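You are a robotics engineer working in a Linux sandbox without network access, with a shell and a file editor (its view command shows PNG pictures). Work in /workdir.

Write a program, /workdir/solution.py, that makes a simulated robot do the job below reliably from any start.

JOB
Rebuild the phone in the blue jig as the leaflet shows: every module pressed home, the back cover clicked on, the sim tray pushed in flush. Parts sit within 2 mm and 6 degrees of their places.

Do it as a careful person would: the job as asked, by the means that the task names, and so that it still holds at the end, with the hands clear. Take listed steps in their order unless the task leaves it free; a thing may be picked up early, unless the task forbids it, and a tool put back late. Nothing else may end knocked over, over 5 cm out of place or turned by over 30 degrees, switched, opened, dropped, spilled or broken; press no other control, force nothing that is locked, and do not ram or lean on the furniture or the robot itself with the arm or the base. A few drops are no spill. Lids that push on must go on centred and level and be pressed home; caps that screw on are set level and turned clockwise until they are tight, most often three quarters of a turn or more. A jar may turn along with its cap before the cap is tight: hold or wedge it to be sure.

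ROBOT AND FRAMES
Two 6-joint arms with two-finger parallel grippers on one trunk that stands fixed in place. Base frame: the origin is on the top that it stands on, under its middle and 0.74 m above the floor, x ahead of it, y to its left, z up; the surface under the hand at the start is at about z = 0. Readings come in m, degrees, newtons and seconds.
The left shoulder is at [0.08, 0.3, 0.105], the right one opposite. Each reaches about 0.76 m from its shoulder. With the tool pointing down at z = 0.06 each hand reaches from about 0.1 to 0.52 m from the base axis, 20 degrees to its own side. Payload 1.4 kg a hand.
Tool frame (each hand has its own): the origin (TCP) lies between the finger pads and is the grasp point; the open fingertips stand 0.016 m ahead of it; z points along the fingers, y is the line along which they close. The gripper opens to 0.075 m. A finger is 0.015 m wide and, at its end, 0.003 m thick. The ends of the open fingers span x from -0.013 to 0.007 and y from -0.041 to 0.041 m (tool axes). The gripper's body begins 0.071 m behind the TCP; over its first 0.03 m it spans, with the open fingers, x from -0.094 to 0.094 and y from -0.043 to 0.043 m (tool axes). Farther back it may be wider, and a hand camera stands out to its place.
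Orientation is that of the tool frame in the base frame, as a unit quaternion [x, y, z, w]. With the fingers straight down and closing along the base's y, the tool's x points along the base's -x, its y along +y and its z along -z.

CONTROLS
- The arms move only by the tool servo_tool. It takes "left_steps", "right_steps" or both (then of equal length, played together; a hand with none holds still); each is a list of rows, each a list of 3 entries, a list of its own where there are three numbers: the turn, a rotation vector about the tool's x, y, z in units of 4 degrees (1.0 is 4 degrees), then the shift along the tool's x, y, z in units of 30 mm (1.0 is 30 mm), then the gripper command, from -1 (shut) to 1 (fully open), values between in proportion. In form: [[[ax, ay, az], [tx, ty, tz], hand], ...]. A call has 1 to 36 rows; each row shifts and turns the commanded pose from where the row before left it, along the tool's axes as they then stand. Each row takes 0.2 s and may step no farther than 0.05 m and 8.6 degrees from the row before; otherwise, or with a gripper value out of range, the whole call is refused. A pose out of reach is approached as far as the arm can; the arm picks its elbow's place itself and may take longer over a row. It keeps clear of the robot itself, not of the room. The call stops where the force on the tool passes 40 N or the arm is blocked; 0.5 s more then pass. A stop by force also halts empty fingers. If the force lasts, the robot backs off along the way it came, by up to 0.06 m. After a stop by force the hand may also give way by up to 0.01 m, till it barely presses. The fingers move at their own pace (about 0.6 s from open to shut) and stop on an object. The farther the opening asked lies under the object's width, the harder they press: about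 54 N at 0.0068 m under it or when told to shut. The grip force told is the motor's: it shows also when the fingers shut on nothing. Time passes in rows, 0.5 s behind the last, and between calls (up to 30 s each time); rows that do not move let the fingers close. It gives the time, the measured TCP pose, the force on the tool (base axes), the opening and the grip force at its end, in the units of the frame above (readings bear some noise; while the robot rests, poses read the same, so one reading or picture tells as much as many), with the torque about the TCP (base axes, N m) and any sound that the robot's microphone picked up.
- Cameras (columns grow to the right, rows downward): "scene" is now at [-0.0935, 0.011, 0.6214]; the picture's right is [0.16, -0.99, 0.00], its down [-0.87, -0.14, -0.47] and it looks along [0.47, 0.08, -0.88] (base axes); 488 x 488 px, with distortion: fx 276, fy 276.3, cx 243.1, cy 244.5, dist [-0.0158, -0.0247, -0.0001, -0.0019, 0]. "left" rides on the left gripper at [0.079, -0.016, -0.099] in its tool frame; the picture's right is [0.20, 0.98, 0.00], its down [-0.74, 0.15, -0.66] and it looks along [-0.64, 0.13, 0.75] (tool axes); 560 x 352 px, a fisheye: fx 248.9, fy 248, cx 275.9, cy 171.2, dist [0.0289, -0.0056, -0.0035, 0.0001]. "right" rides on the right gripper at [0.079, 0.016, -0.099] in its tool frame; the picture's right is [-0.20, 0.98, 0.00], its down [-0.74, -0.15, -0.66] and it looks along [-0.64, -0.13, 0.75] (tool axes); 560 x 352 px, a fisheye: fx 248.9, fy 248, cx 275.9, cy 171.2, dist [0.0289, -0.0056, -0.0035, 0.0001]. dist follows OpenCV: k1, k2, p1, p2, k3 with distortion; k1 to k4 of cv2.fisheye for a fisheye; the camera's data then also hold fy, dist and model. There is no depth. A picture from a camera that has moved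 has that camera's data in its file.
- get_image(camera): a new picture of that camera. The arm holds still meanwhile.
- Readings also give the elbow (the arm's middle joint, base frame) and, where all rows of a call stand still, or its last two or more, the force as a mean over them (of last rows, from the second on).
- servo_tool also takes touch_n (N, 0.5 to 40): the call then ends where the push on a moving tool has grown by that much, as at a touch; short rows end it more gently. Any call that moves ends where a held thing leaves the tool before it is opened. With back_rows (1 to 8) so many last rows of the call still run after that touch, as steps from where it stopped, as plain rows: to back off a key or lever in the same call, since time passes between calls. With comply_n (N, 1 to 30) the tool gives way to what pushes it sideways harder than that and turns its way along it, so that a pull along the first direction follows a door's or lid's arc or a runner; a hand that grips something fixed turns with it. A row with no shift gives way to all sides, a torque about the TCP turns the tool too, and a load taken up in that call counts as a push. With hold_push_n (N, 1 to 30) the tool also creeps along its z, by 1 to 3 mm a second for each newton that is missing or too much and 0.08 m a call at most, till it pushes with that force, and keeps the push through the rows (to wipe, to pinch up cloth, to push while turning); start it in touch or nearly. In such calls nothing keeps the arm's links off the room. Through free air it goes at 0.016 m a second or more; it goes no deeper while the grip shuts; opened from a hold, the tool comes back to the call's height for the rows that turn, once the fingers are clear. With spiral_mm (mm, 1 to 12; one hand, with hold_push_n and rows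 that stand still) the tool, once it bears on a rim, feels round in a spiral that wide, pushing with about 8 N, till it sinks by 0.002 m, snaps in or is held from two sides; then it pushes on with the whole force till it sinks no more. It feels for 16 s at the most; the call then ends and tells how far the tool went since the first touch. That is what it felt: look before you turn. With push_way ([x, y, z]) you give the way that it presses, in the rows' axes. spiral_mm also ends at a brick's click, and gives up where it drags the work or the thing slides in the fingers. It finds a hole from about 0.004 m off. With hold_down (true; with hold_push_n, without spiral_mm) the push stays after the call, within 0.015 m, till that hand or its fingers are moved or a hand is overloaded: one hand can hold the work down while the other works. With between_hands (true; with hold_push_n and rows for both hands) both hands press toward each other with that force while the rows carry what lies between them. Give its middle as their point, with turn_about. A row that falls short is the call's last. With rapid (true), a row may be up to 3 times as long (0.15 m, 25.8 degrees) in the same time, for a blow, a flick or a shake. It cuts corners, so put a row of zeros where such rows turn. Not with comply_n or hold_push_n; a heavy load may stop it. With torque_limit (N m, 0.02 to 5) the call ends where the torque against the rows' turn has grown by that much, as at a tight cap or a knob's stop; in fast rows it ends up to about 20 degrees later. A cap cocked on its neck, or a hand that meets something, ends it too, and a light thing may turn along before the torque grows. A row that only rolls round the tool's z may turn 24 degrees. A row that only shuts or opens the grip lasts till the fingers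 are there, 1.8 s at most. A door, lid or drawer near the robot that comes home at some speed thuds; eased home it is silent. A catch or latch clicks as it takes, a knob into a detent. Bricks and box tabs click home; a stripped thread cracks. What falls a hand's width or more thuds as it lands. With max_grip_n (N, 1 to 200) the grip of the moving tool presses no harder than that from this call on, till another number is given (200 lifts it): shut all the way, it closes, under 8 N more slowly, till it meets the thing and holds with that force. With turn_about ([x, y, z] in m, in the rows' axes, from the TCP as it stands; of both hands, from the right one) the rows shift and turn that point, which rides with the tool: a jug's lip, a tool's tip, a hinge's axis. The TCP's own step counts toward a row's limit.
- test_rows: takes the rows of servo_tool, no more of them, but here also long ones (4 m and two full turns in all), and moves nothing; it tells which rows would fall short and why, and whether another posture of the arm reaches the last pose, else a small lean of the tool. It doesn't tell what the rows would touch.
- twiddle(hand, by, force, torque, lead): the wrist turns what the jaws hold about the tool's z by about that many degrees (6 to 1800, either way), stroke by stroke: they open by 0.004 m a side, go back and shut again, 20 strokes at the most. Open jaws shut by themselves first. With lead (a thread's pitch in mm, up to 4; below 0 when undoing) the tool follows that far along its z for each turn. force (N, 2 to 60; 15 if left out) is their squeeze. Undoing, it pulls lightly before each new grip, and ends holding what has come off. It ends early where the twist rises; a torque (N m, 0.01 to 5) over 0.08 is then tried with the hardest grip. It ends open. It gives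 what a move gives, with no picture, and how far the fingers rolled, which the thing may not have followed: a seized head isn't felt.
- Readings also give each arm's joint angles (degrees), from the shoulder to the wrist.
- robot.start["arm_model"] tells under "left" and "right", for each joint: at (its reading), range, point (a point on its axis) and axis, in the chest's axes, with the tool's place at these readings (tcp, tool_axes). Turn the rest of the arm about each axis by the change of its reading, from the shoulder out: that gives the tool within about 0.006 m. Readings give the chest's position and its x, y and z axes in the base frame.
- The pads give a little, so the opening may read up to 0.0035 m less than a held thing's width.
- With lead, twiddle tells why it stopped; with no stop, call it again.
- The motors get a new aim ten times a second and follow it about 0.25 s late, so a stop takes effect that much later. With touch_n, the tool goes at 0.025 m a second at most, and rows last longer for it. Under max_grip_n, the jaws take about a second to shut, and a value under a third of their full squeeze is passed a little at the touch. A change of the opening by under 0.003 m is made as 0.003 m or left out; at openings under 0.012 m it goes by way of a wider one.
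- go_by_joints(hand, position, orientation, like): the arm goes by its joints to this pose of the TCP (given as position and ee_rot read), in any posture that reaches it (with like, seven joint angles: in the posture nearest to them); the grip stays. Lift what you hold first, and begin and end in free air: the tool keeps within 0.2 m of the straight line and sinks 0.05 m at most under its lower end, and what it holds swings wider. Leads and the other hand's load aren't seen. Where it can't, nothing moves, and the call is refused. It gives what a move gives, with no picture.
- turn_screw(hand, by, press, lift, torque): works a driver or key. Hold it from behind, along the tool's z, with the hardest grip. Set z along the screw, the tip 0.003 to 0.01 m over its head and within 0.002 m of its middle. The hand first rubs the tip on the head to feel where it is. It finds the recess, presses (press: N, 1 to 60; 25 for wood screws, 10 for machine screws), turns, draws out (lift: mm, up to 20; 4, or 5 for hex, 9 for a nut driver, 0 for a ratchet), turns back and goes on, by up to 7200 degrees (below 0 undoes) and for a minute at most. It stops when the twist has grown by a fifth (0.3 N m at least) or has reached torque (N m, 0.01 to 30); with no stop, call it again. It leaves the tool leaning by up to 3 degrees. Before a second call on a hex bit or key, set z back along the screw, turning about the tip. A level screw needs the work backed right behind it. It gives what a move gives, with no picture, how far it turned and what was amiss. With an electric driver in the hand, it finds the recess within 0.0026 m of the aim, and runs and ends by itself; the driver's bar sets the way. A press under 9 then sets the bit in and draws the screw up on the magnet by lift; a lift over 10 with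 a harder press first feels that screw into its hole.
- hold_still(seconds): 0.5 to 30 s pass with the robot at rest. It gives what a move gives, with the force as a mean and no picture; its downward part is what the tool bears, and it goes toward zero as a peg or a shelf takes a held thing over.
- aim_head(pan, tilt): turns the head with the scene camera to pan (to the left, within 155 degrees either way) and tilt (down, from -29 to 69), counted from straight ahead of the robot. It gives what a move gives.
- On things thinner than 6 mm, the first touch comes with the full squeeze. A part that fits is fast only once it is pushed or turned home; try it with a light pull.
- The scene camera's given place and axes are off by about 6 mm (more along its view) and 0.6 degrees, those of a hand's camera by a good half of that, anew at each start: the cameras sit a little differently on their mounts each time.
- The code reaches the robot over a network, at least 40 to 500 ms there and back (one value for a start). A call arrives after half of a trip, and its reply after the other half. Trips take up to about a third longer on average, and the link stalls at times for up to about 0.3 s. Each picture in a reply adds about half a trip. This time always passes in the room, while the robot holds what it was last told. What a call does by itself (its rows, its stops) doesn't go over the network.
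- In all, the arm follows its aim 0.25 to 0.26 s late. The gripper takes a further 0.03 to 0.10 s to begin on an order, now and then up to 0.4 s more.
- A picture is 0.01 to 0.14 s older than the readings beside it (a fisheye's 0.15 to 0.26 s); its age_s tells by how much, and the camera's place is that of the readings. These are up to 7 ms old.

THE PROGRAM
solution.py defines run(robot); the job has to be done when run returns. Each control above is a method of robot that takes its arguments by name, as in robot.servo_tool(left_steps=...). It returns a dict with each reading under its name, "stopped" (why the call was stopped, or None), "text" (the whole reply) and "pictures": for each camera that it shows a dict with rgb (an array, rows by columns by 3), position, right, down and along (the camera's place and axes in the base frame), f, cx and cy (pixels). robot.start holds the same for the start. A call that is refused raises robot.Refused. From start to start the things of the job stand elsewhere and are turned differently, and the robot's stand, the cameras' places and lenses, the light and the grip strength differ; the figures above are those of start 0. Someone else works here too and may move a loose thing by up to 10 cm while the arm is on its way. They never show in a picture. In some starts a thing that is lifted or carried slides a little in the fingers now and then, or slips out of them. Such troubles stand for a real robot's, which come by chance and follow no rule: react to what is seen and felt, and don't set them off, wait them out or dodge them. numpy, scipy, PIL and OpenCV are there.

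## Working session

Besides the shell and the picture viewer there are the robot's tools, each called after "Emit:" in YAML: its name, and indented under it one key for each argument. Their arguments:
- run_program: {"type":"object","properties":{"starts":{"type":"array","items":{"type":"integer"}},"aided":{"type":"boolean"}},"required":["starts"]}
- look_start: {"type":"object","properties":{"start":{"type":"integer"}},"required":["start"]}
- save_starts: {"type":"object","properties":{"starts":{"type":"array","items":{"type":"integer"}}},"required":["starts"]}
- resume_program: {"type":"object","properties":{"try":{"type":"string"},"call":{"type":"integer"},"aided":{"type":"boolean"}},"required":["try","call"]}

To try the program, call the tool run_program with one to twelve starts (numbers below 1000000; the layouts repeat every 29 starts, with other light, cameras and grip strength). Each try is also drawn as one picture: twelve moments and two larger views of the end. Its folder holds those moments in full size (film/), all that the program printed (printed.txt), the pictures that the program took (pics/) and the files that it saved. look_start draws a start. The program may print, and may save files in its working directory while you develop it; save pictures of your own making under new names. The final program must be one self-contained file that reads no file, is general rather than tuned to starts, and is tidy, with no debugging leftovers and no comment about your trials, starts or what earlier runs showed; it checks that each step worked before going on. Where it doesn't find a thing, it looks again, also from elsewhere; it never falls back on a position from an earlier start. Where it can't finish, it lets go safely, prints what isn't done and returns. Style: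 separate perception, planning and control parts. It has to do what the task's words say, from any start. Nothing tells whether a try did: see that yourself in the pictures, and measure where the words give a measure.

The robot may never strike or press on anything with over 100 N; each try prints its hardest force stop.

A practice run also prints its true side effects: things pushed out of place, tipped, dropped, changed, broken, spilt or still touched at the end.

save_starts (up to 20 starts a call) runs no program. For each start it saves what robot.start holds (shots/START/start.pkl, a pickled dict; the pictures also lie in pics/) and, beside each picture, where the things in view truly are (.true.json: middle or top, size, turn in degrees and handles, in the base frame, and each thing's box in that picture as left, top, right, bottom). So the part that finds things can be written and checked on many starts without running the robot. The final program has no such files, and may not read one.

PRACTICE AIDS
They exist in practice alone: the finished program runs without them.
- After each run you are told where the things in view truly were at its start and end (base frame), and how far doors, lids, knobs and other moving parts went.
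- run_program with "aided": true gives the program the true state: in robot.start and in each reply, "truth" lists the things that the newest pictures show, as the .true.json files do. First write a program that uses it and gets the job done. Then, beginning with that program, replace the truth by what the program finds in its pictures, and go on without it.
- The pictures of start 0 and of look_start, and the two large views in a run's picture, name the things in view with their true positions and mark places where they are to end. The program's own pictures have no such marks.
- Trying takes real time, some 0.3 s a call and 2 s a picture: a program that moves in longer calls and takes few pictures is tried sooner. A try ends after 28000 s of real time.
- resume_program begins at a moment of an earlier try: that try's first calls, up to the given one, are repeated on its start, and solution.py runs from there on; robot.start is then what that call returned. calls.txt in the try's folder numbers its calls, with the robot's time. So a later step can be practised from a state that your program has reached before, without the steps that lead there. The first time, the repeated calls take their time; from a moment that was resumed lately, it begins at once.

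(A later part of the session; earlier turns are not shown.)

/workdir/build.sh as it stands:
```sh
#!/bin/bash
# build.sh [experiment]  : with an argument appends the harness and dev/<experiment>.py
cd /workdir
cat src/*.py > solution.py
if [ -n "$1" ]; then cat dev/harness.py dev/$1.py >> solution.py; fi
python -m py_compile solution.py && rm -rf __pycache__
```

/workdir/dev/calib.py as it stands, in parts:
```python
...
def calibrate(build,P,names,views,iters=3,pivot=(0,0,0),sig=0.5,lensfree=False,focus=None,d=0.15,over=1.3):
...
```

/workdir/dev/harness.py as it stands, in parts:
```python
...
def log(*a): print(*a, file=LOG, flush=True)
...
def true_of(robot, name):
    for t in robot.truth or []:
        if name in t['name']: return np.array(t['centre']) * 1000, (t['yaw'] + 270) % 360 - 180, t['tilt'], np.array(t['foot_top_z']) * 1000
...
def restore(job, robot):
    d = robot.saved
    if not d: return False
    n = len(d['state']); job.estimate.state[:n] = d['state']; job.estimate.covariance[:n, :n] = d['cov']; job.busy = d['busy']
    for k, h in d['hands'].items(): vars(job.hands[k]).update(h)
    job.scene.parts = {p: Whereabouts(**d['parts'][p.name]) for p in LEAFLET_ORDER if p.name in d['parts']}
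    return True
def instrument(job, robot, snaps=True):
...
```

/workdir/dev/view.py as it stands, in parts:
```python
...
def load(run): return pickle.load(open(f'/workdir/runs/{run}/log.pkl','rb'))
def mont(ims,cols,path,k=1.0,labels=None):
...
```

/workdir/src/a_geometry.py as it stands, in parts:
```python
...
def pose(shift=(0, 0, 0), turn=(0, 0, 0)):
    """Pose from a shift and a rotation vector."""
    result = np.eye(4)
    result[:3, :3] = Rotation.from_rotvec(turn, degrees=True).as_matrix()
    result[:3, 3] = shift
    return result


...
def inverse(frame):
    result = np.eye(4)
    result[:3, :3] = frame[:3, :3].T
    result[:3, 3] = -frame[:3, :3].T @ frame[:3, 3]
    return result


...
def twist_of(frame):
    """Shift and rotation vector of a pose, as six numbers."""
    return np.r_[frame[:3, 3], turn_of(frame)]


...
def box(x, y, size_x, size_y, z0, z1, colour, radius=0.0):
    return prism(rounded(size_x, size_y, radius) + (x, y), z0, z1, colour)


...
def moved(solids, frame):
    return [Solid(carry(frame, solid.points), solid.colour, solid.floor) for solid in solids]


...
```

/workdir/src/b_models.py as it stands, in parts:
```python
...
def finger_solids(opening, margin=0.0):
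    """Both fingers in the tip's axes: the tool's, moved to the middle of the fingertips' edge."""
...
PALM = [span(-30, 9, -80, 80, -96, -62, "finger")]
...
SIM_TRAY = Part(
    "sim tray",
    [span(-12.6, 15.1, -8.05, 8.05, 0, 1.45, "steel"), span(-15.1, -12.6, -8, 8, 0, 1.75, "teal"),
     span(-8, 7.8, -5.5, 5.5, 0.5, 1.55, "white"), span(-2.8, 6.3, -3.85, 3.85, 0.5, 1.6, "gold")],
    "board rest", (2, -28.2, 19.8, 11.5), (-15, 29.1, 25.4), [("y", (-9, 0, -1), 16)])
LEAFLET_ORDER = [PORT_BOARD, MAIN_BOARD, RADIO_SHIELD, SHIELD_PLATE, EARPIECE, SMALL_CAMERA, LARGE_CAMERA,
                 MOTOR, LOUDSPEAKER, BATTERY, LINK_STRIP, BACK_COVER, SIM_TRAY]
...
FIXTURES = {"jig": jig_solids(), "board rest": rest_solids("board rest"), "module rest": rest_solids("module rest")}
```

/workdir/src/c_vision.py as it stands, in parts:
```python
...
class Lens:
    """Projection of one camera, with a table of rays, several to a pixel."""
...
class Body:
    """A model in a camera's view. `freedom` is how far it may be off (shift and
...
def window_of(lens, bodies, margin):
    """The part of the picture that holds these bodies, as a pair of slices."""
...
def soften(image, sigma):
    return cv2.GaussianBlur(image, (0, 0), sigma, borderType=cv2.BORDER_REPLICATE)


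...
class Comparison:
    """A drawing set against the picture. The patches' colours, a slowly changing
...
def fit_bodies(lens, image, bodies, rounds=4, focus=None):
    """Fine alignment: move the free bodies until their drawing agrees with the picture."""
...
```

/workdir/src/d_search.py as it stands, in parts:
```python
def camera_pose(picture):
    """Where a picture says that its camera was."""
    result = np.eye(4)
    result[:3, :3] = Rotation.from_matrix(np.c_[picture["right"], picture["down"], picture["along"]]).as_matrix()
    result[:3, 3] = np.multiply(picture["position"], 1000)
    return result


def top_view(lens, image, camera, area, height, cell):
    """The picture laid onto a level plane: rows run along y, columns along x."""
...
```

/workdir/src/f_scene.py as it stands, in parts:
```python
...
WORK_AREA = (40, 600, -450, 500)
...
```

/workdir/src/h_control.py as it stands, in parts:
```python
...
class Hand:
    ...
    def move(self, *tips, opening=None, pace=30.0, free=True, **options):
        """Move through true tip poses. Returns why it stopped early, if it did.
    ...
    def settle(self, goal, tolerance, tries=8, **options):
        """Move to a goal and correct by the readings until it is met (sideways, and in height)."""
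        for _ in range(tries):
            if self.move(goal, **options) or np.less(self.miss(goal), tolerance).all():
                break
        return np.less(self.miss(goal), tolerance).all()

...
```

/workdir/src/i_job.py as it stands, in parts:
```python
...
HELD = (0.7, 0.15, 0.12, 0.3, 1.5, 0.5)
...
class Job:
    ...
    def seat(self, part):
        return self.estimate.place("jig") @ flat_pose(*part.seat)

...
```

View /workdir/pics/a.png

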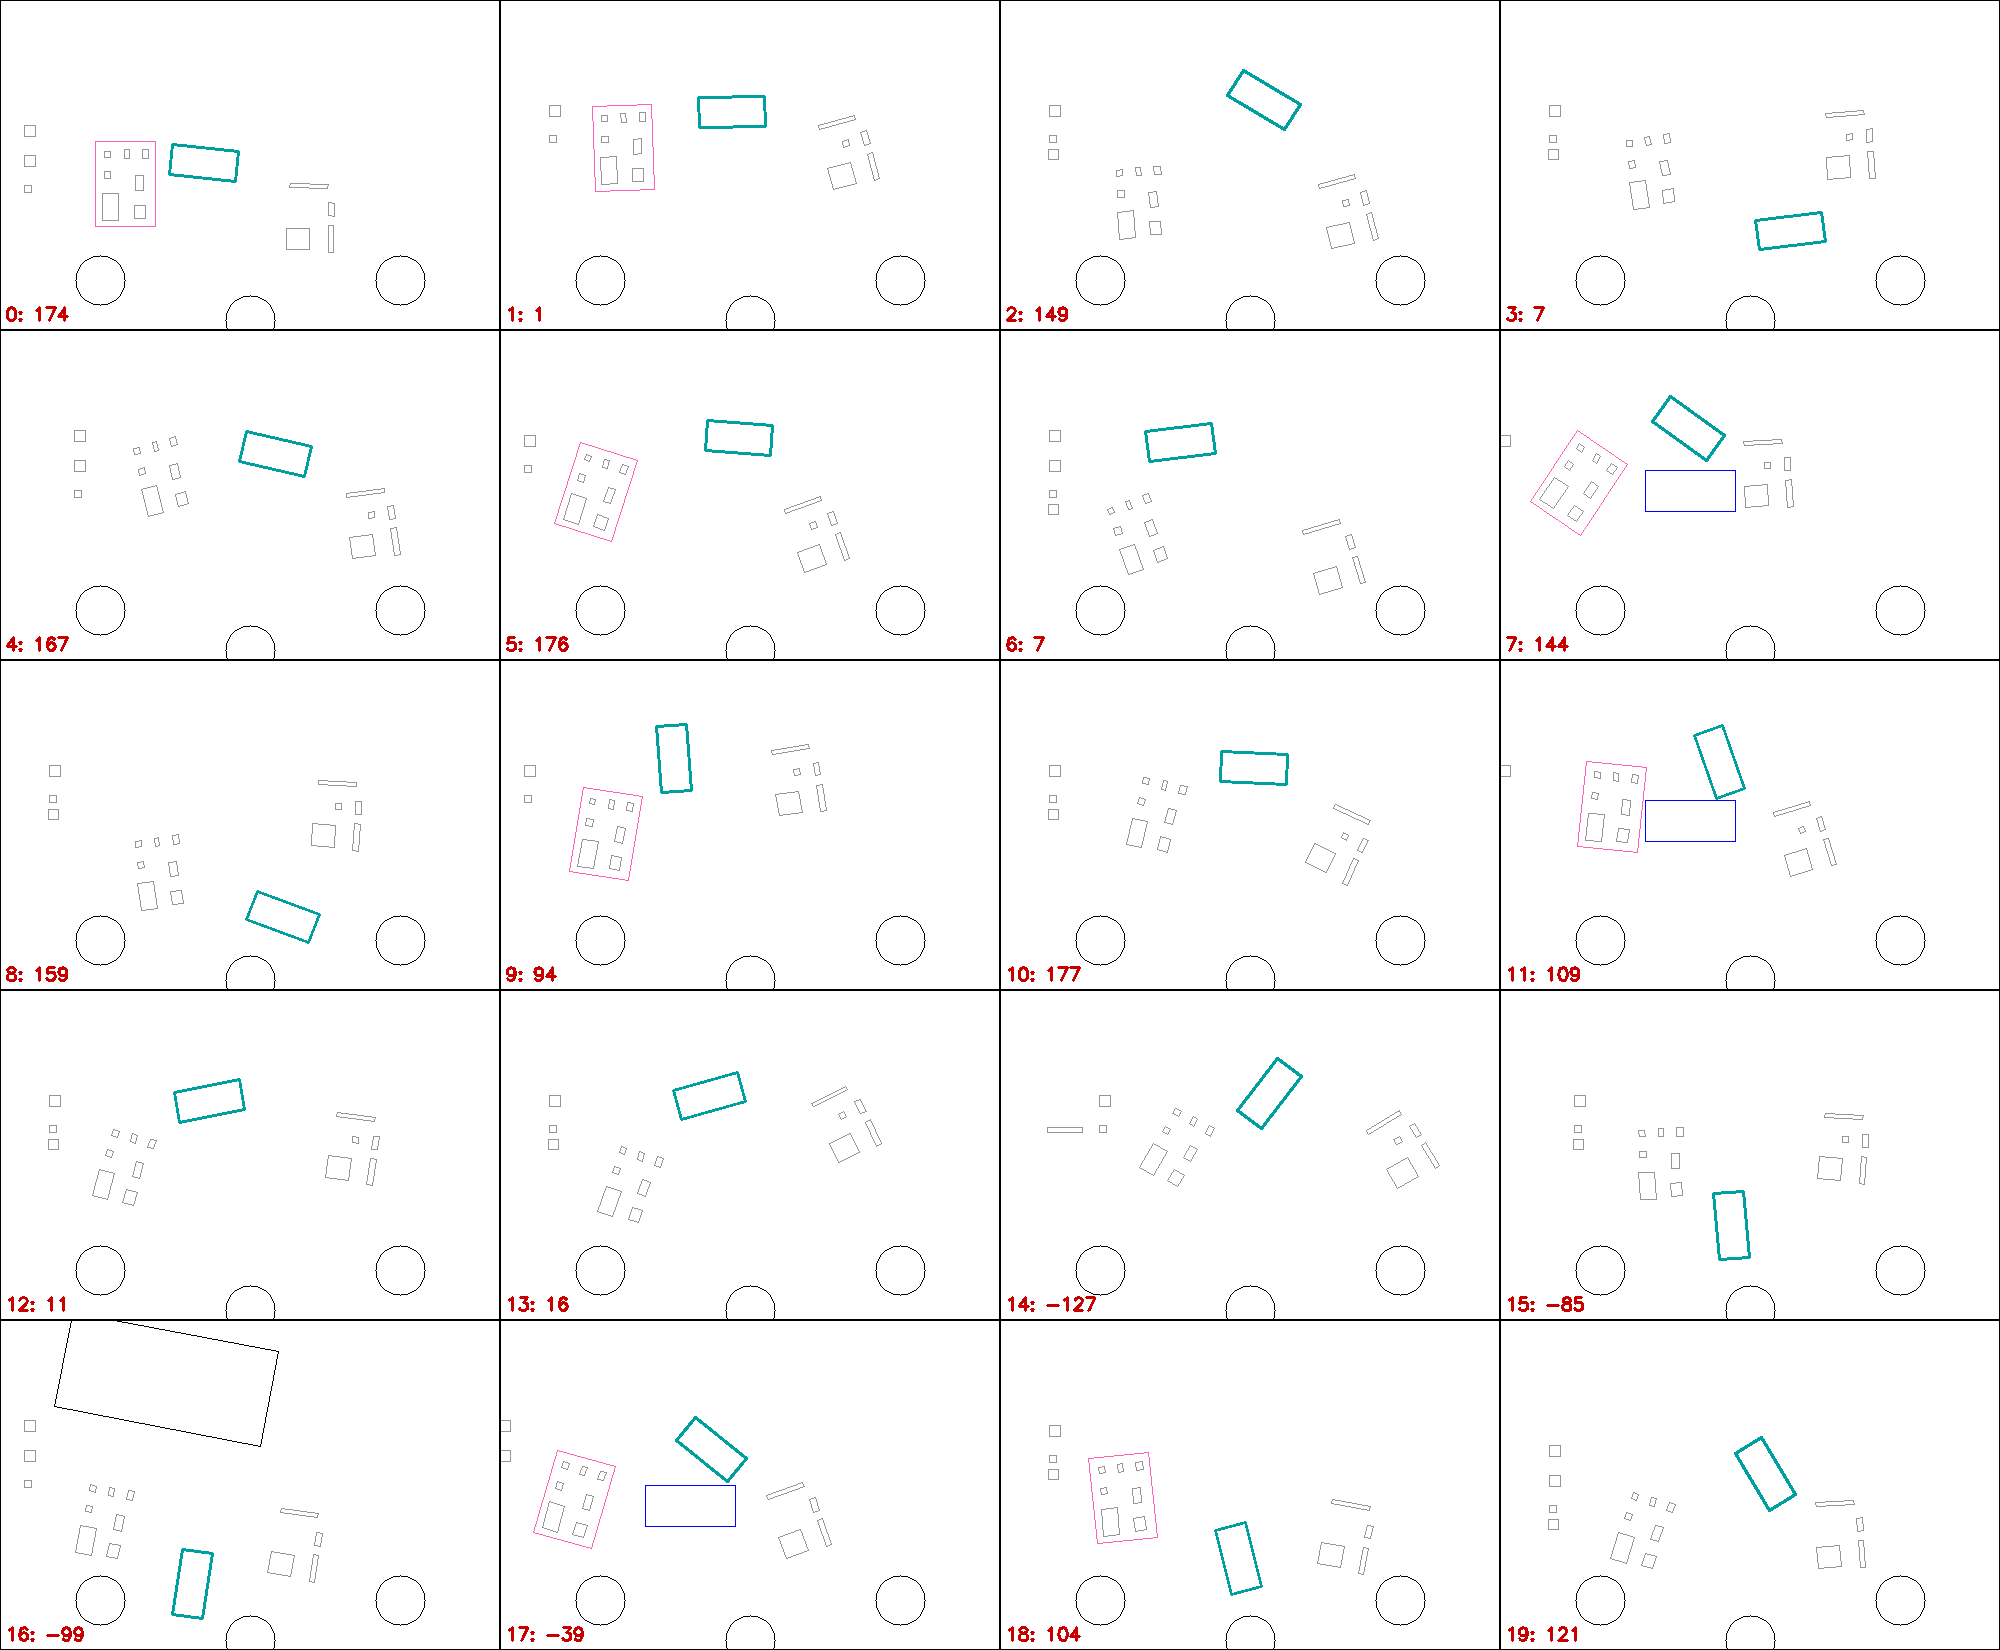

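```bash
cd /workdir && cat > dev/exp11.py <<'EOF'
def main(robot):
    job = Job(robot); instrument(job, robot, False); restore(job, robot); E = job.estimate; S = job.scene
    part = SIM_TRAY; h = job.hands['left']; where = S.parts[part]; keep = where.pose.copy()
    log('grip', twist_of(inverse(keep))[:3])
    goal = lambda out, dy, dz: job.seat(part) @ pose((-30.1 - out, dy, dz)) @ inverse(keep)
    def rel(): return twist_of(inverse(job.seat(part) @ pose((-30.1, 0, 0))) @ h.tip @ keep)[:3].round(1)
    def look():
        where.pose = keep.copy(); S.look(h, 'jig', part, HELD)
    for dy, dz in ((0, 0.9), (0, -0.8), (0.9, 0), (-0.9, 0), (0, 1.7), (0, -1.6), (1.7, 0), (-1.7, 0), (0, 2.5), (0, -2.4)):
        h.move(goal(5, dy, dz), pace=3); look()
        h.settle(goal(4, dy, dz), (0.4, 0.3), pace=3); trace = [rel()]
        for out in (2, 0, -2, -5):
            h.move(goal(out, dy, dz), pace=2, free=False); trace.append(rel())
        look()
        log('TEST', dy, dz, *trace, 'F', h.force, 'TRUE', true_of(robot, part.name), true_of(robot, 'phone frame')[0])
EOF
echo "019_start1 682" > dev/resume.txt; ./build.sh exp11
```

```text
(no output)
```

Emit:
resume_program:
  try: "019_start1"
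  call: 682
  aided: true

```text
start 1: the program ran to its end; ended at 1020 s after 129 calls; force stops 0; side effects: phone sim is still touched; picture: runs/021_start1/film.png
truly, at the start (base frame, m): earpiece middle [0.404, 0.253, 0.017], turned -88.0 degrees; vibration motor middle [0.353, -0.192, 0.017], turned -74.0 degrees; phone battery middle [0.288, -0.184, 0.017], turned -74.0 degrees; loaded sim tray middle [0.347, 0.225, 0.015], turned -88.0 degrees; main board middle [0.299, 0.282, 0.016], turned -88.0 degrees; shield plate middle [0.29, 0.224, 0.015], turned -88.0 degrees; radio shield middle [0.406, 0.215, 0.015], turned -88.0 degrees; large camera middle [0.361, 0.29, 0.018], turned -88.0 degrees; small camera middle [0.403, 0.291, 0.018], turned -88.0 degrees; port board middle [0.307, -0.247, 0.016], turned -74.0 degrees; loudspeaker middle [0.364, -0.231, 0.017], turned -74.0 degrees; link strip middle [0.395, -0.174, 0.017], turned -74.0 degrees; back cover middle [0.416, 0.036, 0.004], turned -89.0 degrees; board rest middle [0.344, 0.253, 0.008], turned -88.0 degrees; thumb nut middle [0.418, 0.39, 0.015], turned 90.0 degrees; beeper middle [0.362, 0.394, 0.014], turned -90.0 degrees
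truly, at the end (base frame, m): loaded sim tray middle [0.277, 0.05, 0.02], turned -90.0 degrees; back cover middle [0.318, 0.02, 0.031], turned -90.0 degrees; open phone frame middle [0.318, 0.02, 0.026], turned -90.0 degrees; board rest middle [0.344, 0.253, 0.008], turned -88.0 degrees; module rest middle [0.339, -0.194, 0.007], turned -74.0 degrees; coin battery middle [0.332, 0.394, 0.016], turned -90.0 degrees; phone leaflet middle [0.617, 0.061, 0.133], turned -85.0 degrees; socket clamp middle [0.272, 0.408, 0.016], turned -90.0 degrees; beeper middle [0.362, 0.394, 0.014], turned -90.0 degrees; thumb nut middle [0.418, 0.39, 0.015], turned 90.0 degrees; yellow cloth middle [0.274, -0.721, 0.003], its own corners [[0.094, -0.567, 0.003], [0.12, -0.888, 0.003], [0.443, -0.869, 0.003], [0.417, -0.547, 0.003]], 100% lying open; chip rest middle [0.308, 0.44, 0.01], turned -90.0 degrees; thumb nut middle [0.478, 0.39, 0.015], turned 90.0 degrees; flash drive middle [0.324, 0.458, 0.016], turned -90.0 degrees; processor middle [0.266, 0.48, 0.017], turned -90.0 degrees; hard disk middle [0.36, 0.47, 0.056], turned 0.0 degrees
```

```bash
cd /workdir && grep -v "^   #" runs/021_start1/log.txt | cut -c1-220
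```

```text
grip [-10.47  -0.05  -0.44]
L199 jig m0.75 s1.2 jump [-0.   0.3  0.1] tip [-60.9  29.   27.5] | m0.89 e0.75 px484 rel [-35.6  -0.1   2.6  -0.2   0.3   0. ] grip [-10.4   0.1  -0.5]
L200 jig m0.75 s0.4 jump [-0.2 -0.2 -0.1] tip [-50.8  29.   25.4] | m0.93 e0.88 px419 rel [-24.9  -0.    0.5  -0.2  -0.2   0.2] grip [-10.8  -0.   -0.4]
TEST 0 0.9 [-4.2  0.1  1. ] [-2.   0.6  0.6] [-0.7  0.3  0.9] [2.4 0.4 0.5] [5.1 0.2 0.6] F [-1.8  1.3  0.3] TRUE (array([281.,  49.,  25.]), 1.0, 1, array([24., 26.])) [318.  20.  26.]
L201 jig m0.74 s1.0 jump [ 0.1 -0.  -0.1] tip [-60.9  28.   24.4] | m0.85 e0.72 px482 rel [-35.1  -1.   -0.6  -0.1   0.1   0.4] grip [-10.8  -0.1  -0.5]
L202 jig m0.74 s0.5 jump [-0.1 -0.1  0.1] tip [-51.1  29.2  24.2] | m0.90 e0.86 px430 rel [-23.9   0.1  -0.6  -0.1  -2.5  -0.1] grip [-12.2  -0.1  -0.1]
TEST 0 -0.8 [-3.8  0.1 -0.5] [-2.2 -0.1 -0.9] [ 0.4  0.2 -1.2] [ 1.7  0.4 -1. ] [ 4.5  0.2 -0.9] F [-1.8  1.6  0.8] TRUE (array([280.,  49.,  25.]), 1.0, 4, array([23., 27.])) [318.  20.  26.]
L203 jig m0.74 s0.7 jump [ 0.1  0.1 -0. ] tip [-60.5  29.6  25.4] | m0.88 e0.77 px489 rel [-33.9   0.5   0.4  -0.1  -0.8  -0.1] grip [-11.5  -0.1  -0.4]
L204 jig m0.75 s0.3 jump [ 0.2 -0.1  0.2] tip [-50.8  29.8  25. ] | m0.94 e0.87 px428 rel [-24.2   0.7   0.1  -0.1  -1.6  -0.3] grip [-11.7  -0.1  -0.2]
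TEST 0.9 0 [-4.   1.4 -0.4] [-2.4  0.9 -0.5] [-0.9  1.   0.4] [ 2.2  0.3 -0.4] [ 4.5  0.8 -0.1] F [-2.1  1.3 -1. ] TRUE (array([281.,  50.,  25.]), 0.0, 3, array([24., 27.])) [318.  20.  26.]
L205 jig m0.75 s1.3 jump [-0.3  0.2 -0.1] tip [-60.5  27.5  25.7] | m0.87 e0.79 px489 rel [-34.2  -1.6   0.8  -0.   -0.4  -0.2] grip [-11.4  -0.   -0.4]
L206 jig m0.74 s0.6 jump [ 0.2 -0.2  0.4] tip [-51.2  29.2  24.7] | m0.93 e0.88 px431 rel [-24.4   0.1  -0.1   0.   -2.2   0.1] grip [-11.8   0.   -0.1]
TEST -0.9 0 [-4.  -0.6  0.1] [-2.7  0.1 -0.2] [-0.8  0.4 -0.4] [ 1.9  0.4 -0.4] [ 4.1  0.4 -0.7] F [-0.5  1.5  0.4] TRUE (array([280.,  49.,  25.]), 1.0, 3, array([23., 27.])) [318.  20.  26.]
L207 jig m0.74 s1.3 jump [-0.3  0.2 -0.2] tip [-61.3  29.5  26.7] | m0.88 e0.79 px489 rel [-35.4   0.4   1.8   0.1  -0.6   0.1] grip [-11.    0.   -0.3]
L208 jig m0.75 s0.3 jump [-0.  -0.  -0.1] tip [-50.2  28.8  26.2] | m0.94 e0.86 px412 rel [-25.1  -0.4   1.2   0.1   1.1   0.1] grip [-10.1   0.2  -0.5]
TEST 0 1.7 [-3.9  0.1  1.3] [-3.   0.2  1.2] [-0.7 -0.1  0.3] [ 2.7 -0.2  1.8] [ 5.4 -0.2  1.3] F [-0.5  0.4 -0.4] TRUE (array([281.,  49.,  25.]), 0.0, 1, array([25., 26.])) [318.  20.  26.]
L209 jig m0.73 s1.3 jump [-0.1  0.2 -0.2] tip [-60.4  29.2  23.8] | m0.86 e0.72 px482 rel [-34.5   0.2  -1.2  -0.   -0.1   0.3] grip [-10.8   0.   -0.5]
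L210 jig m0.75 s0.6 jump [-0.2 -0.4  0. ] tip [-54.4  29.7  21.3] | m0.86 e0.77 px437 rel [-29.3   0.5  -3.8   0.2   2.8  -0.4] grip [-10.1  -0.   -0.7]
TEST 0 -1.6 [-4.1  0.1 -1.8] [-2.7  0.  -2.4] [-2.2  0.1 -2.2] [-1.9  0.7 -3.1] [ 1.4  1.  -3.9] F [-1.2  0.1  0.4] TRUE (array([277.,  50.,  21.]), 0.0, 1, array([20., 22.])) [318.  20.  26.]
L211 jig m0.75 s0.7 jump [ 0.2 -0.   0.1] tip [-61.   30.5  25.2] | m0.86 e0.74 px451 rel [-36.4   1.2   0.1  -0.1   3.2  -0.2] grip [-9.5  0.2 -0.8]
L212 jig m0.76 s1.8 jump [-1.2 -0.9  0. ] tip [-58.1  31.5  22.6] | m0.89 e0.79 px477 rel [-32.4   2.2  -2.6   0.3   2.3  -0.9] grip [-10.7   0.   -0.5]
TEST 1.7 0 [-4.5  1.9 -0.8] [-2.5  1.4 -0.1] [-1.8  1.7 -0.9] [-1.6  2.5 -1.9] [-1.2  3.1 -2.6] F [-1.8 -1.   0.4] TRUE (array([273.,  51.,  22.]), 0.0, 1, array([21., 23.])) [318.  20.  26.]
L213 jig m0.75 s4.1 jump [0.9 1.  0.2] tip [-60.3  27.7  26. ] | m0.87 e0.80 px487 rel [-34.3  -1.4   0.9  -0.3  -0.2   0.1] grip [-10.7   0.   -0.4]
L214 jig m0.76 s1.8 jump [-1.2 -1.3 -0.2] tip [-58.   28.5  21.9] | m0.89 e0.80 px481 rel [-31.5  -0.7  -3.3   0.6   0.9  -0.2] grip [-11.6   0.   -0.4]
TEST -1.7 0 [-3.8 -1.4 -0.1] [-2.9 -0.7 -0.5] [-2.4 -0.6 -1.8] [-1.8 -0.4 -2.2] [-1.2  0.8 -3.2] F [-2.1 -0.2  0.8] TRUE (array([273.,  48.,  22.]), 0.0, 2, array([20., 23.])) [318.  20.  26.]
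L215 jig m0.75 s5.2 jump [0.9 1.2 0.4] tip [-59.5  29.6  28.7] | m0.91 e0.84 px489 rel [-33.1   0.6   3.7  -0.3  -1.    0.2] grip [-11.1   0.   -0.3]
L216 jig m0.75 s0.7 jump [ 0.3 -0.2  0.2] tip [-51.6  29.4  26.3] | m0.92 e0.86 px428 rel [-26.1   0.3   1.2   0.    0.6   0. ] grip [-10.5   0.1  -0.4]
TEST 0 2.5 [-3.9  0.3  2.7] [-2.5 -0.   2.1] [-1.7  0.2  0.8] [-0.7  0.3  1.3] [3.7 0.6 1.1] F [-0.6  0.3 -0.7] TRUE (array([280.,  49.,  26.]), 0.0, 0, array([25., 27.])) [318.  20.  26.]
L217 jig m0.73 s2.0 jump [-0.5  0.2 -0.4] tip [-61.   29.2  22.9] | m0.86 e0.77 px486 rel [-34.5   0.1  -2.   -0.2  -1.1   0.3] grip [-11.6   0.1  -0.4]
L218 jig m0.74 s0.5 jump [-0.2 -0.3 -0. ] tip [-54.6  30.6  19.9] | m0.90 e0.78 px449 rel [-28.3   1.4  -5.2   0.3   0.2  -0.1] grip [-11.3   0.   -0.4]
TEST 0 -2.4 [-3.7  0.1 -2.2] [-2.8  0.4 -3.4] [-2.6  0.3 -3.9] [ 0.6  1.4 -4.4] [ 1.2  1.8 -5.2] F [-2.3  0.8 -0.9] TRUE (array([277.,  50.,  20.]), 0.0, 2, array([18., 21.])) [318.  20.  26.]
== @811 end
```

```bash
cd /workdir && cat dev/calib.py dev/core.py dev/view.py dev/t27.py
```

```text
from jigm import *
import multiprocessing as mp, copy
cv2.setNumThreads(1)
Lens.FINE=3
def same(a,b): return a.points.shape==b.points.shape and np.allclose(a.points,b.points)
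def view_system(args):
    # returns normal equations over [dims, lens(4), pose(6)]
    vi=args; v=G['views'][vi]; lens=v['lens']; img=v['img']; S=G['S']
    b=Body(S,v['pose'],(3,3,3,2,2,2),G['pivot']); others=v['others']
    bodies=[b]+others
    fit_bodies(lens,img,bodies,2,focus=[b] if G['focus'] is None else [Body(G['focus'],b.pose)])
    w=window_of(lens,[b] if G['focus'] is None else [Body(G['focus'],b.pose)],5)
    st=Comparison(lens,img,bodies,w); cmap=dict(zip(st.drawing.keys,st.colours)); gain=np.median(st.colours/st.drawing.colours,0)
    def paint(Sx,ww):
        d=Drawing(lens,[Body(Sx,b.pose)]+others,ww)
        return soften(d.paint(np.array([cmap.get(k,c*gain) for k,c in zip(d.keys,d.colours)])),0.7)
    cols=[]; V=st.valid
    for (Sp,Sm,ch) in G['pert']:
        Jd=np.zeros_like(st.seen)
        if ch:
            ww=window_of(lens,[Body(ch,b.pose)],3)
            ww=tuple(slice(max(a.start,c.start),min(a.stop,c.stop)) for a,c in zip(ww,w))
            if min(a.stop-a.start for a in ww)>2:
                loc=tuple(slice(a.start-c.start,a.stop-c.start) for a,c in zip(ww,w))
                Jd[loc]=(paint(Sp,ww)-paint(Sm,ww))/(2*G['d'])*st.light[loc]
        cols.append(Jd[V])
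    near,owner=st.drawing.foremost(3); mine=(owner==0)[V]
    pts=lens.pixel_rays[w][V]/np.maximum(near[V],1e-3)[:,None]
    uv=(lens.project(pts)-lens.centre); r2=((uv/lens.focal)**2).sum(1,keepdims=True)
    fl=np.concatenate([np.stack([uv/lens.focal[0],np.tile([1.,0],(len(uv),1)),np.tile([0,1.],(len(uv),1)),uv*r2*0.01],-1),image_flow(lens,b,pts)],-1)
    Jp=-(st.slope[V]@fl)*mine[:,None,None]
    Jall=np.concatenate([np.stack(cols,-1),Jp],-1); W=st.weight[V]/4
    Jw=(Jall*W[:,None,None]).reshape(-1,Jall.shape[-1])
    H=Jw.T@Jall.reshape(-1,Jall.shape[-1]); g=Jw.T@st.error[V].ravel()
    return H,g,b.pose,b.match
G={}
def calibrate(build,P,names,views,iters=3,pivot=(0,0,0),sig=0.5,lensfree=False,focus=None,d=0.15,over=1.3):
    P=dict(P)
    for it in range(iters):
        t=time.time(); S=build(P); pert=[]
        for n in names:
            Sp=build({**P,n:P[n]+d}); Sm=build({**P,n:P[n]-d})
            pert.append((Sp,Sm,[x for a,c in zip(Sp,Sm) if not same(a,c) for x in (a,c)]))
        G.update(views=views,S=S,pert=pert,pivot=pivot,d=d,focus=focus)
        with mp.Pool(2) as pool: res=pool.map(view_system,range(len(views)))
        nd=len(names); lenses=list({id(v['lens']):v['lens'] for v in views}.values()); N=nd+4*len(lenses)+6*len(views)
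        H=np.zeros((N,N)); g=np.zeros(N)
        for i,(h,gg,T,m) in enumerate(res):
            li=[id(x) for x in lenses].index(id(views[i]['lens']))
            ix=np.r_[np.arange(nd),nd+4*li+np.arange(4),nd+4*len(lenses)+6*i+np.arange(6)]
            H[np.ix_(ix,ix)]+=h; g[ix]+=gg
        pr=np.r_[np.full(nd,1/sig**2),np.full(4*len(lenses),1e-1 if lensfree else 1e9),np.full(6*len(views),1.)]
        C=np.linalg.inv(H+np.diag(pr)); dx=over*C@g; sd=np.sqrt(np.diag(C))
        for k,n in enumerate(names): P[n]=round(float(P[n]+np.clip(dx[k],-0.7,0.7)),2)
        for i,v in enumerate(views):
            s=dx[nd+4*len(lenses)+6*i:][:6]; v['pose']=res[i][2]@pose(pivot)@pose(s[:3],s[3:])@inverse(pose(pivot))
        if lensfree:
            for li,l in enumerate(lenses):
                s=dx[nd+4*li:][:4]
                new=Lens(dict(f=l.focal[0]+s[0],fy=l.focal[1]+s[0],cx=l.centre[0]+s[1],cy=l.centre[1]+s[2],dist=l.dist+[0.01*s[3],0,0,0],model='fisheye',rgb=np.zeros((l.height,l.width))))
                l.__dict__.update(new.__dict__); print('  lens',l.focal,l.centre,'%.4f'%l.dist[0],sd[nd+4*li:][:4])
        print('it',it,'match %.3f'%np.mean([r[3] for r in res]),'maxstep %.2f'%np.abs(dx[:nd]).max(),'%.0fs'%(time.time()-t),flush=True)
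    print(', '.join(f'{n}={P[n]}'+('' if sd[k]<0.08 else '(%.1f)'%sd[k]) for k,n in enumerate(names)))
    return P
import sys,os,glob,time
sys.path.insert(0,'/workdir/dev')
from view import *
import numpy as np
np.set_printoptions(suppress=True,linewidth=200,precision=2)
for f in sorted(glob.glob('/workdir/src/*.py')): exec(compile(open(f).read(),f,'exec'))
def campose(pic):
    T=np.eye(4); R=np.c_[pic['right'],pic['down'],pic['along']]
    T[:3,:3]=Rotation.from_matrix(R).as_matrix(); T[:3,3]=np.array(pic['position'])*1000
    return T
def ortho(lens,img,T,xr,yr,z,k=8):
    # T: cam<-body ; picture with +X up and +Y left
    X,Y=np.meshgrid(np.arange(xr[1],xr[0],-1/k),np.arange(yr[1],yr[0],-1/k),indexing='ij')
    uv=lens.project(carry(T,np.stack([X,Y,np.full_like(X,z)],-1))).astype(np.float32)
    return cv2.remap(img,uv[...,0],uv[...,1],cv2.INTER_CUBIC)
def grid(im,xr,yr,k,step=10,alpha=0.35):
    im=np.ascontiguousarray(np.clip(im,0,255).astype(np.uint8)); o=im.copy()
    for x in range(int(np.ceil(xr[0]/step))*step,int(xr[1])+1,step):
        r=int(round((xr[1]-x)*k)); cv2.line(o,(0,r),(im.shape[1],r),(255,255,0),1); cv2.putText(im,str(x),(2,r-2),0,0.45,(255,0,0),1)
    for y in range(int(np.ceil(yr[0]/step))*step,int(yr[1])+1,step):
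        c=int(round((yr[1]-y)*k)); cv2.line(o,(c,0),(c,im.shape[0]),(255,255,0),1); cv2.putText(im,str(y),(c+2,im.shape[0]-4),0,0.45,(255,0,0),1)
    return cv2.addWeighted(im,1-alpha,o,alpha,0)
import pickle,sys,cv2,numpy as np
def load(run): return pickle.load(open(f'/workdir/runs/{run}/log.pkl','rb'))
def mont(ims,cols,path,k=1.0,labels=None):
    out=[]
    for i,im in enumerate(ims):
        im=np.ascontiguousarray(im[...,::-1]) if im.ndim==3 else cv2.cvtColor(im,cv2.COLOR_GRAY2BGR)
        if k!=1: im=cv2.resize(im,None,fx=k,fy=k,interpolation=cv2.INTER_CUBIC if k>1 else cv2.INTER_AREA)
        if labels is not None: cv2.putText(im,str(labels[i]),(4,16),0,0.55,(0,255,255),2)
        out.append(im)
    H=max(o.shape[0] for o in out); W=max(o.shape[1] for o in out)
    out=[cv2.copyMakeBorder(o,0,H-o.shape[0],0,W-o.shape[1],cv2.BORDER_CONSTANT) for o in out]
    while len(out)%cols: out.append(np.zeros_like(out[0]))
    cv2.imwrite(path,np.vstack([np.hstack(out[i:i+cols]) for i in range(0,len(out),cols)]))

def scatter(x,y,c=None,title='',W=280,H=220):
    import cv2, numpy as np
    im=np.full((H,W,3),255,np.uint8); x=np.asarray(x,float); y=np.asarray(y,float)
    mx=max(abs(x).max(),1e-6)*1.1; my=max(abs(y).max(),1e-6)*1.1
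    cv2.line(im,(W//2,0),(W//2,H),(200,200,200)); cv2.line(im,(0,H//2),(W,H//2),(200,200,200)); cv2.rectangle(im,(0,0),(W-1,H-1),(0,0,0))
    for i,(a,b) in enumerate(zip(x,y)):
        cv2.circle(im,(int(W/2+a/mx*W/2),int(H/2-b/my*H/2)),3,[(200,0,0),(0,0,220),(0,150,0)][0 if c is None else int(c[i])%3],-1)
    cv2.putText(im,title,(3,12),0,0.4,(0,0,0)); cv2.putText(im,'x+-%.2f y+-%.2f'%(mx,my),(3,H-4),0,0.4,(0,0,0))
    return im
import sys; sys.path.insert(0,'dev')
from core import *
import pickle
X=[];Y=[]
for run in sys.argv[1:]:
  d=pickle.load(open('runs/'+run+'/rec.pkl','rb'))
  for h in ('left','right'):
    ch=Chain(d['start']['arm_model'][h],d['start']['chest position'])
    def rd(r):
        T=np.eye(4); T[:3,:3]=Rotation.from_quat(r[h+'_ee_rot']).as_matrix(); T[:3,3]=np.array(r[h+'_position'])*1000; return T
    def ang(T,r): return ch.solve(T,np.array(r[h+'_joint angles'])[ch.used])
    cmd=rd(d['start']); ok=True; x=[];y=[]
    for i,(n,k,r) in enumerate(d['rec']):
        if n!='servo_tool' or h+'_steps' not in k: continue
        T=rd(r); q=ang(T,r)
        if r['stopped'] or 'out of reach' in r['text'] or 'hold_push_n' in k: break
        for row in k[h+'_steps']: cmd=cmd@pose(np.array(row[1])*30,np.array(row[0])*4)
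        c=ang(cmd,r); fr=ch.links(q); F=np.array(r[h+'_force']); M=np.array(r[h+'_torque'])
        tau=[]
        for f,p,a in zip(fr,ch.points,ch.axes):
            a=f[:3,:3]@a; lever=(T[:3,3]-carry(f,p))/1000
            tau.append(a@(np.cross(lever,F)+M))
        x.append(c-q); y.append(tau)
    if len(x)<8: continue
    x=np.array(x); y=np.array(y); print(run,h,len(x),'max slack',abs(x).max(0))
    out=[]
    for j in range(6):
        A=np.c_[x[:,j],np.ones(len(x))]; s=np.linalg.lstsq(A,y[:,j],rcond=None)[0]; out.append((s[0]*180/np.pi,s[1],(y[:,j]-A@s).std()))
    print(np.array(out).T)
```

```bash
cd /workdir && cat > dev/recs.py <<'EOF'
from core import *
import pickle
def looks_of(run):
    d=pickle.load(open('/workdir/runs/%s/rec.pkl'%run,'rb')); lenses={s:Lens(d['start']['pictures'][s]) for s in ('left','right')}
    pics=[(k['camera'],r) for n,k,r in d['rec'] if n=='get_image']
    first=min(d['looks']) if d['looks'] else 0
    if 'first_pic' in d: first=d['first_pic']+1
    out={}
    for n,l in d['looks'].items():
        cam,r=pics[n-first]; assert cam==l['side']
        out[n]=dict(l,lens=lenses[cam],img=r['pictures'][cam]['rgb'].astype(np.float32),reply=r,run=run,n=n)
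    return out
PARTS={p.name:p for p in LEAFLET_ORDER}
EOF
cat > dev/t29.py <<'EOF'
import sys; sys.path.insert(0,'/workdir/dev')
from calib import *
from recs import looks_of, PARTS
rest=sys.argv[1]
L=[l for run in sys.argv[2:] for l in looks_of(run).values() if l['fixture']==rest]
mine=[p for p in LEAFLET_ORDER if p.rest==rest]
P=dict(sx=170,sy=120,top=5.4)
for p in mine:
    k=p.name.replace(' ','_'); P.update({k+'.x':p.post[0],k+'.y':p.post[1],k+'.sx':p.post[2],k+'.sy':p.post[3],k+'.h':14.0})
def build(P):
    return [box(0,0,P['sx'],P['sy'],0,P['top'],'pink')]+[box(*[P[p.name.replace(' ','_')+a] for a in ('.x','.y','.sx','.sy')],P['top'],P[p.name.replace(' ','_')+'.h'],'post') for p in mine]
views=[]
for l in L:
    others=[Body(finger_solids(l['opening'],0.5)+PALM,l['mount'],mask=True)]
    solids=[s for n,w in l['parts'].items() if w['holder']==rest for s in moved([box(0,0,*(PARTS[n].size[:2]+1),-0.3,PARTS[n].size[2]+0.3,'chip')],w['pose'])]
    if solids: others.append(Body(solids,l['anchor'],mask=True))
    views.append(dict(lens=l['lens'],img=l['img'],pose=l['anchor'],others=others))
print(len(views))
calibrate(build,P,[k for k in P if k not in('sx',)],views,iters=4,sig=1.0)
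EOF
OMP_NUM_THREADS=1 timeout 550 python dev/t29.py "board rest" 015_start1 019_start1
```

```text
33
it 0 match 0.770 maxstep 0.94 6s
it 1 match 0.800 maxstep 0.84 6s
it 2 match 0.833 maxstep 0.79 6s
it 3 match 0.854 maxstep 0.50 6s
sy=119.4, top=6.35, main_board.x=-45.03, main_board.y=29.68, main_board.sx=39.68, main_board.sy=20.44, main_board.h=14.91, radio_shield.x=60.38, radio_shield.y=-40.09, radio_shield.sx=10.27, radio_shield.sy=6.91, radio_shield.h=16.17, shield_plate.x=-54.86, shield_plate.y=-28.1, shield_plate.sx=17.36, shield_plate.sy=14.44, shield_plate.h=15.48, earpiece.x=60.71, earpiece.y=-2.0, earpiece.sx=11.79, earpiece.sy=7.02, earpiece.h=14.1, small_camera.x=60.74(0.1), small_camera.y=36.29, small_camera.sx=7.79(0.1), small_camera.sy=8.03(0.1), small_camera.h=14.08, large_camera.x=19.31(0.1), large_camera.y=36.42, large_camera.sx=8.44(0.2), large_camera.sy=9.04(0.1), large_camera.h=13.88(0.1), sim_tray.x=2.34(0.3), sim_tray.y=-26.95(0.1), sim_tray.sx=20.1(0.4), sim_tray.sy=11.04(0.3), sim_tray.h=14.0(1.0)
```

```bash
cd /workdir && cat > dev/t30.py <<'EOF'
import sys; sys.path.insert(0,'/workdir/dev')
from recs import *
out=[]
for a in sys.argv[1:]:
    run,n=a.split(':'); l=looks_of(run)[int(n)]
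    S=FIXTURES.get(l['fixture'],[])+[s for k,w in l['parts'].items() if w['holder']==l['fixture'] for s in moved(PARTS[k].solids,w['pose'])]
    B=[Body(S,l['anchor'],(3,3,3,2,2,2)),Body(finger_solids(l['opening'],0.3)+PALM,l['mount'],mask=True)]
    fit_bodies(l['lens'],l['img'],B,4)
    w=window_of(l['lens'],B[:1],8); s=Comparison(l['lens'],l['img'],B,w); print(B[0].match)
    out+=[((x.clip(0,255)/255)**0.8*255).astype(np.uint8)[::-1,::-1] for x in (s.seen,s.model)]
mont(out,2,'/workdir/pics/a.png',2.2)
EOF
OMP_NUM_THREADS=1 python dev/t30.py 019_start1:194 015_start1:82
```

```text
0.7786986231803894
0.8747729659080505
```

View /workdir/pics/a.png

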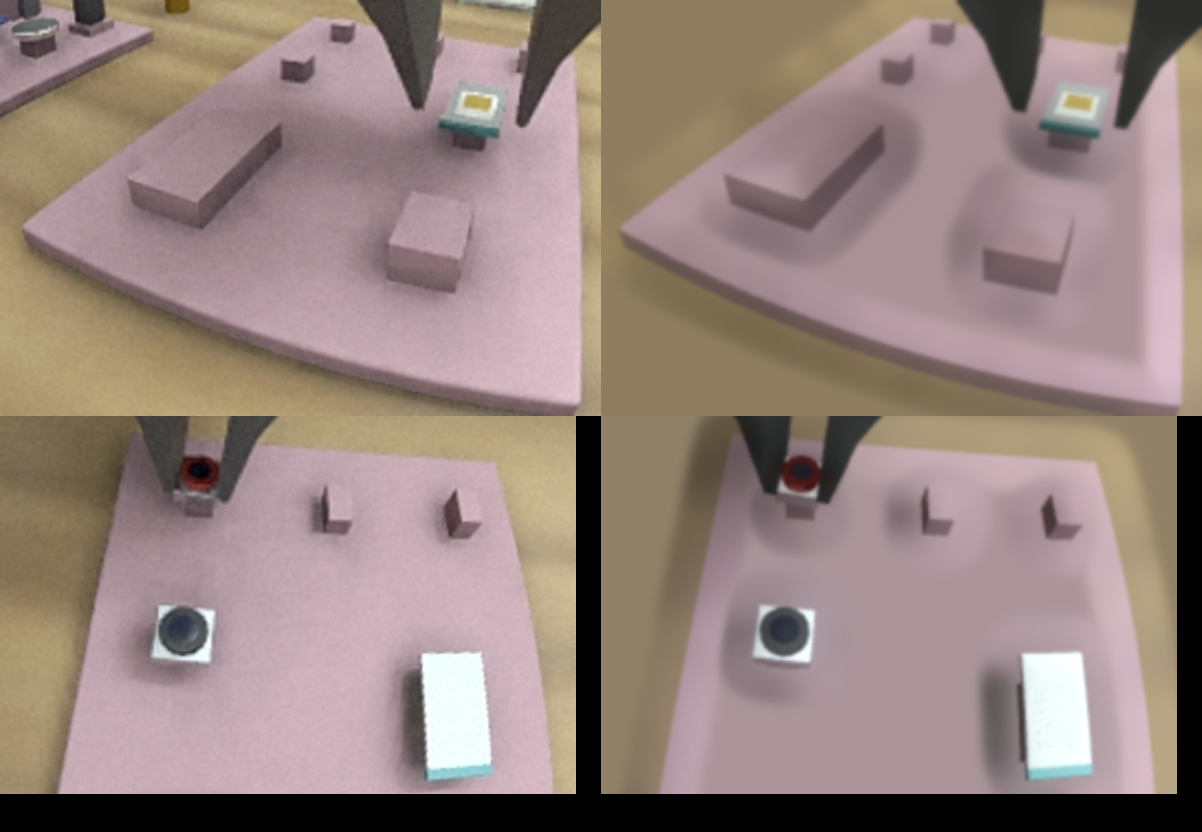

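```bash
cd /workdir && cat > dev/t31.py <<'EOF'
import sys; sys.path.insert(0,'/workdir/dev')
from core import *
import pickle
out=[]
for s in (0,2,4,5,8,10,13,16):
    st=pickle.load(open('shots/%d/start.pkl'%s,'rb')); pic=st['pictures']['scene']; lens=Lens(pic)
    v,inside,_=top_view(lens,pic['rgb'].astype(np.float32),camera_pose(pic),WORK_AREA,0,3)
    lg=np.log(soften(v,1.0)+20); hue=lg-lg.mean(-1,keepdims=True)
    ref=np.median(hue[inside],0); d=np.linalg.norm(hue-ref,axis=-1)
    bare=inside&(d<0.13)
    f=lambda a: np.ascontiguousarray(a.transpose(1,0,2)[::-1,::-1]).astype(np.uint8)
    out+=[f(v),f(v*bare[...,None])]
mont(out,4,'pics/a.png',1.2)
EOF
OMP_NUM_THREADS=1 python dev/t31.py
```

```text
(no output)
```

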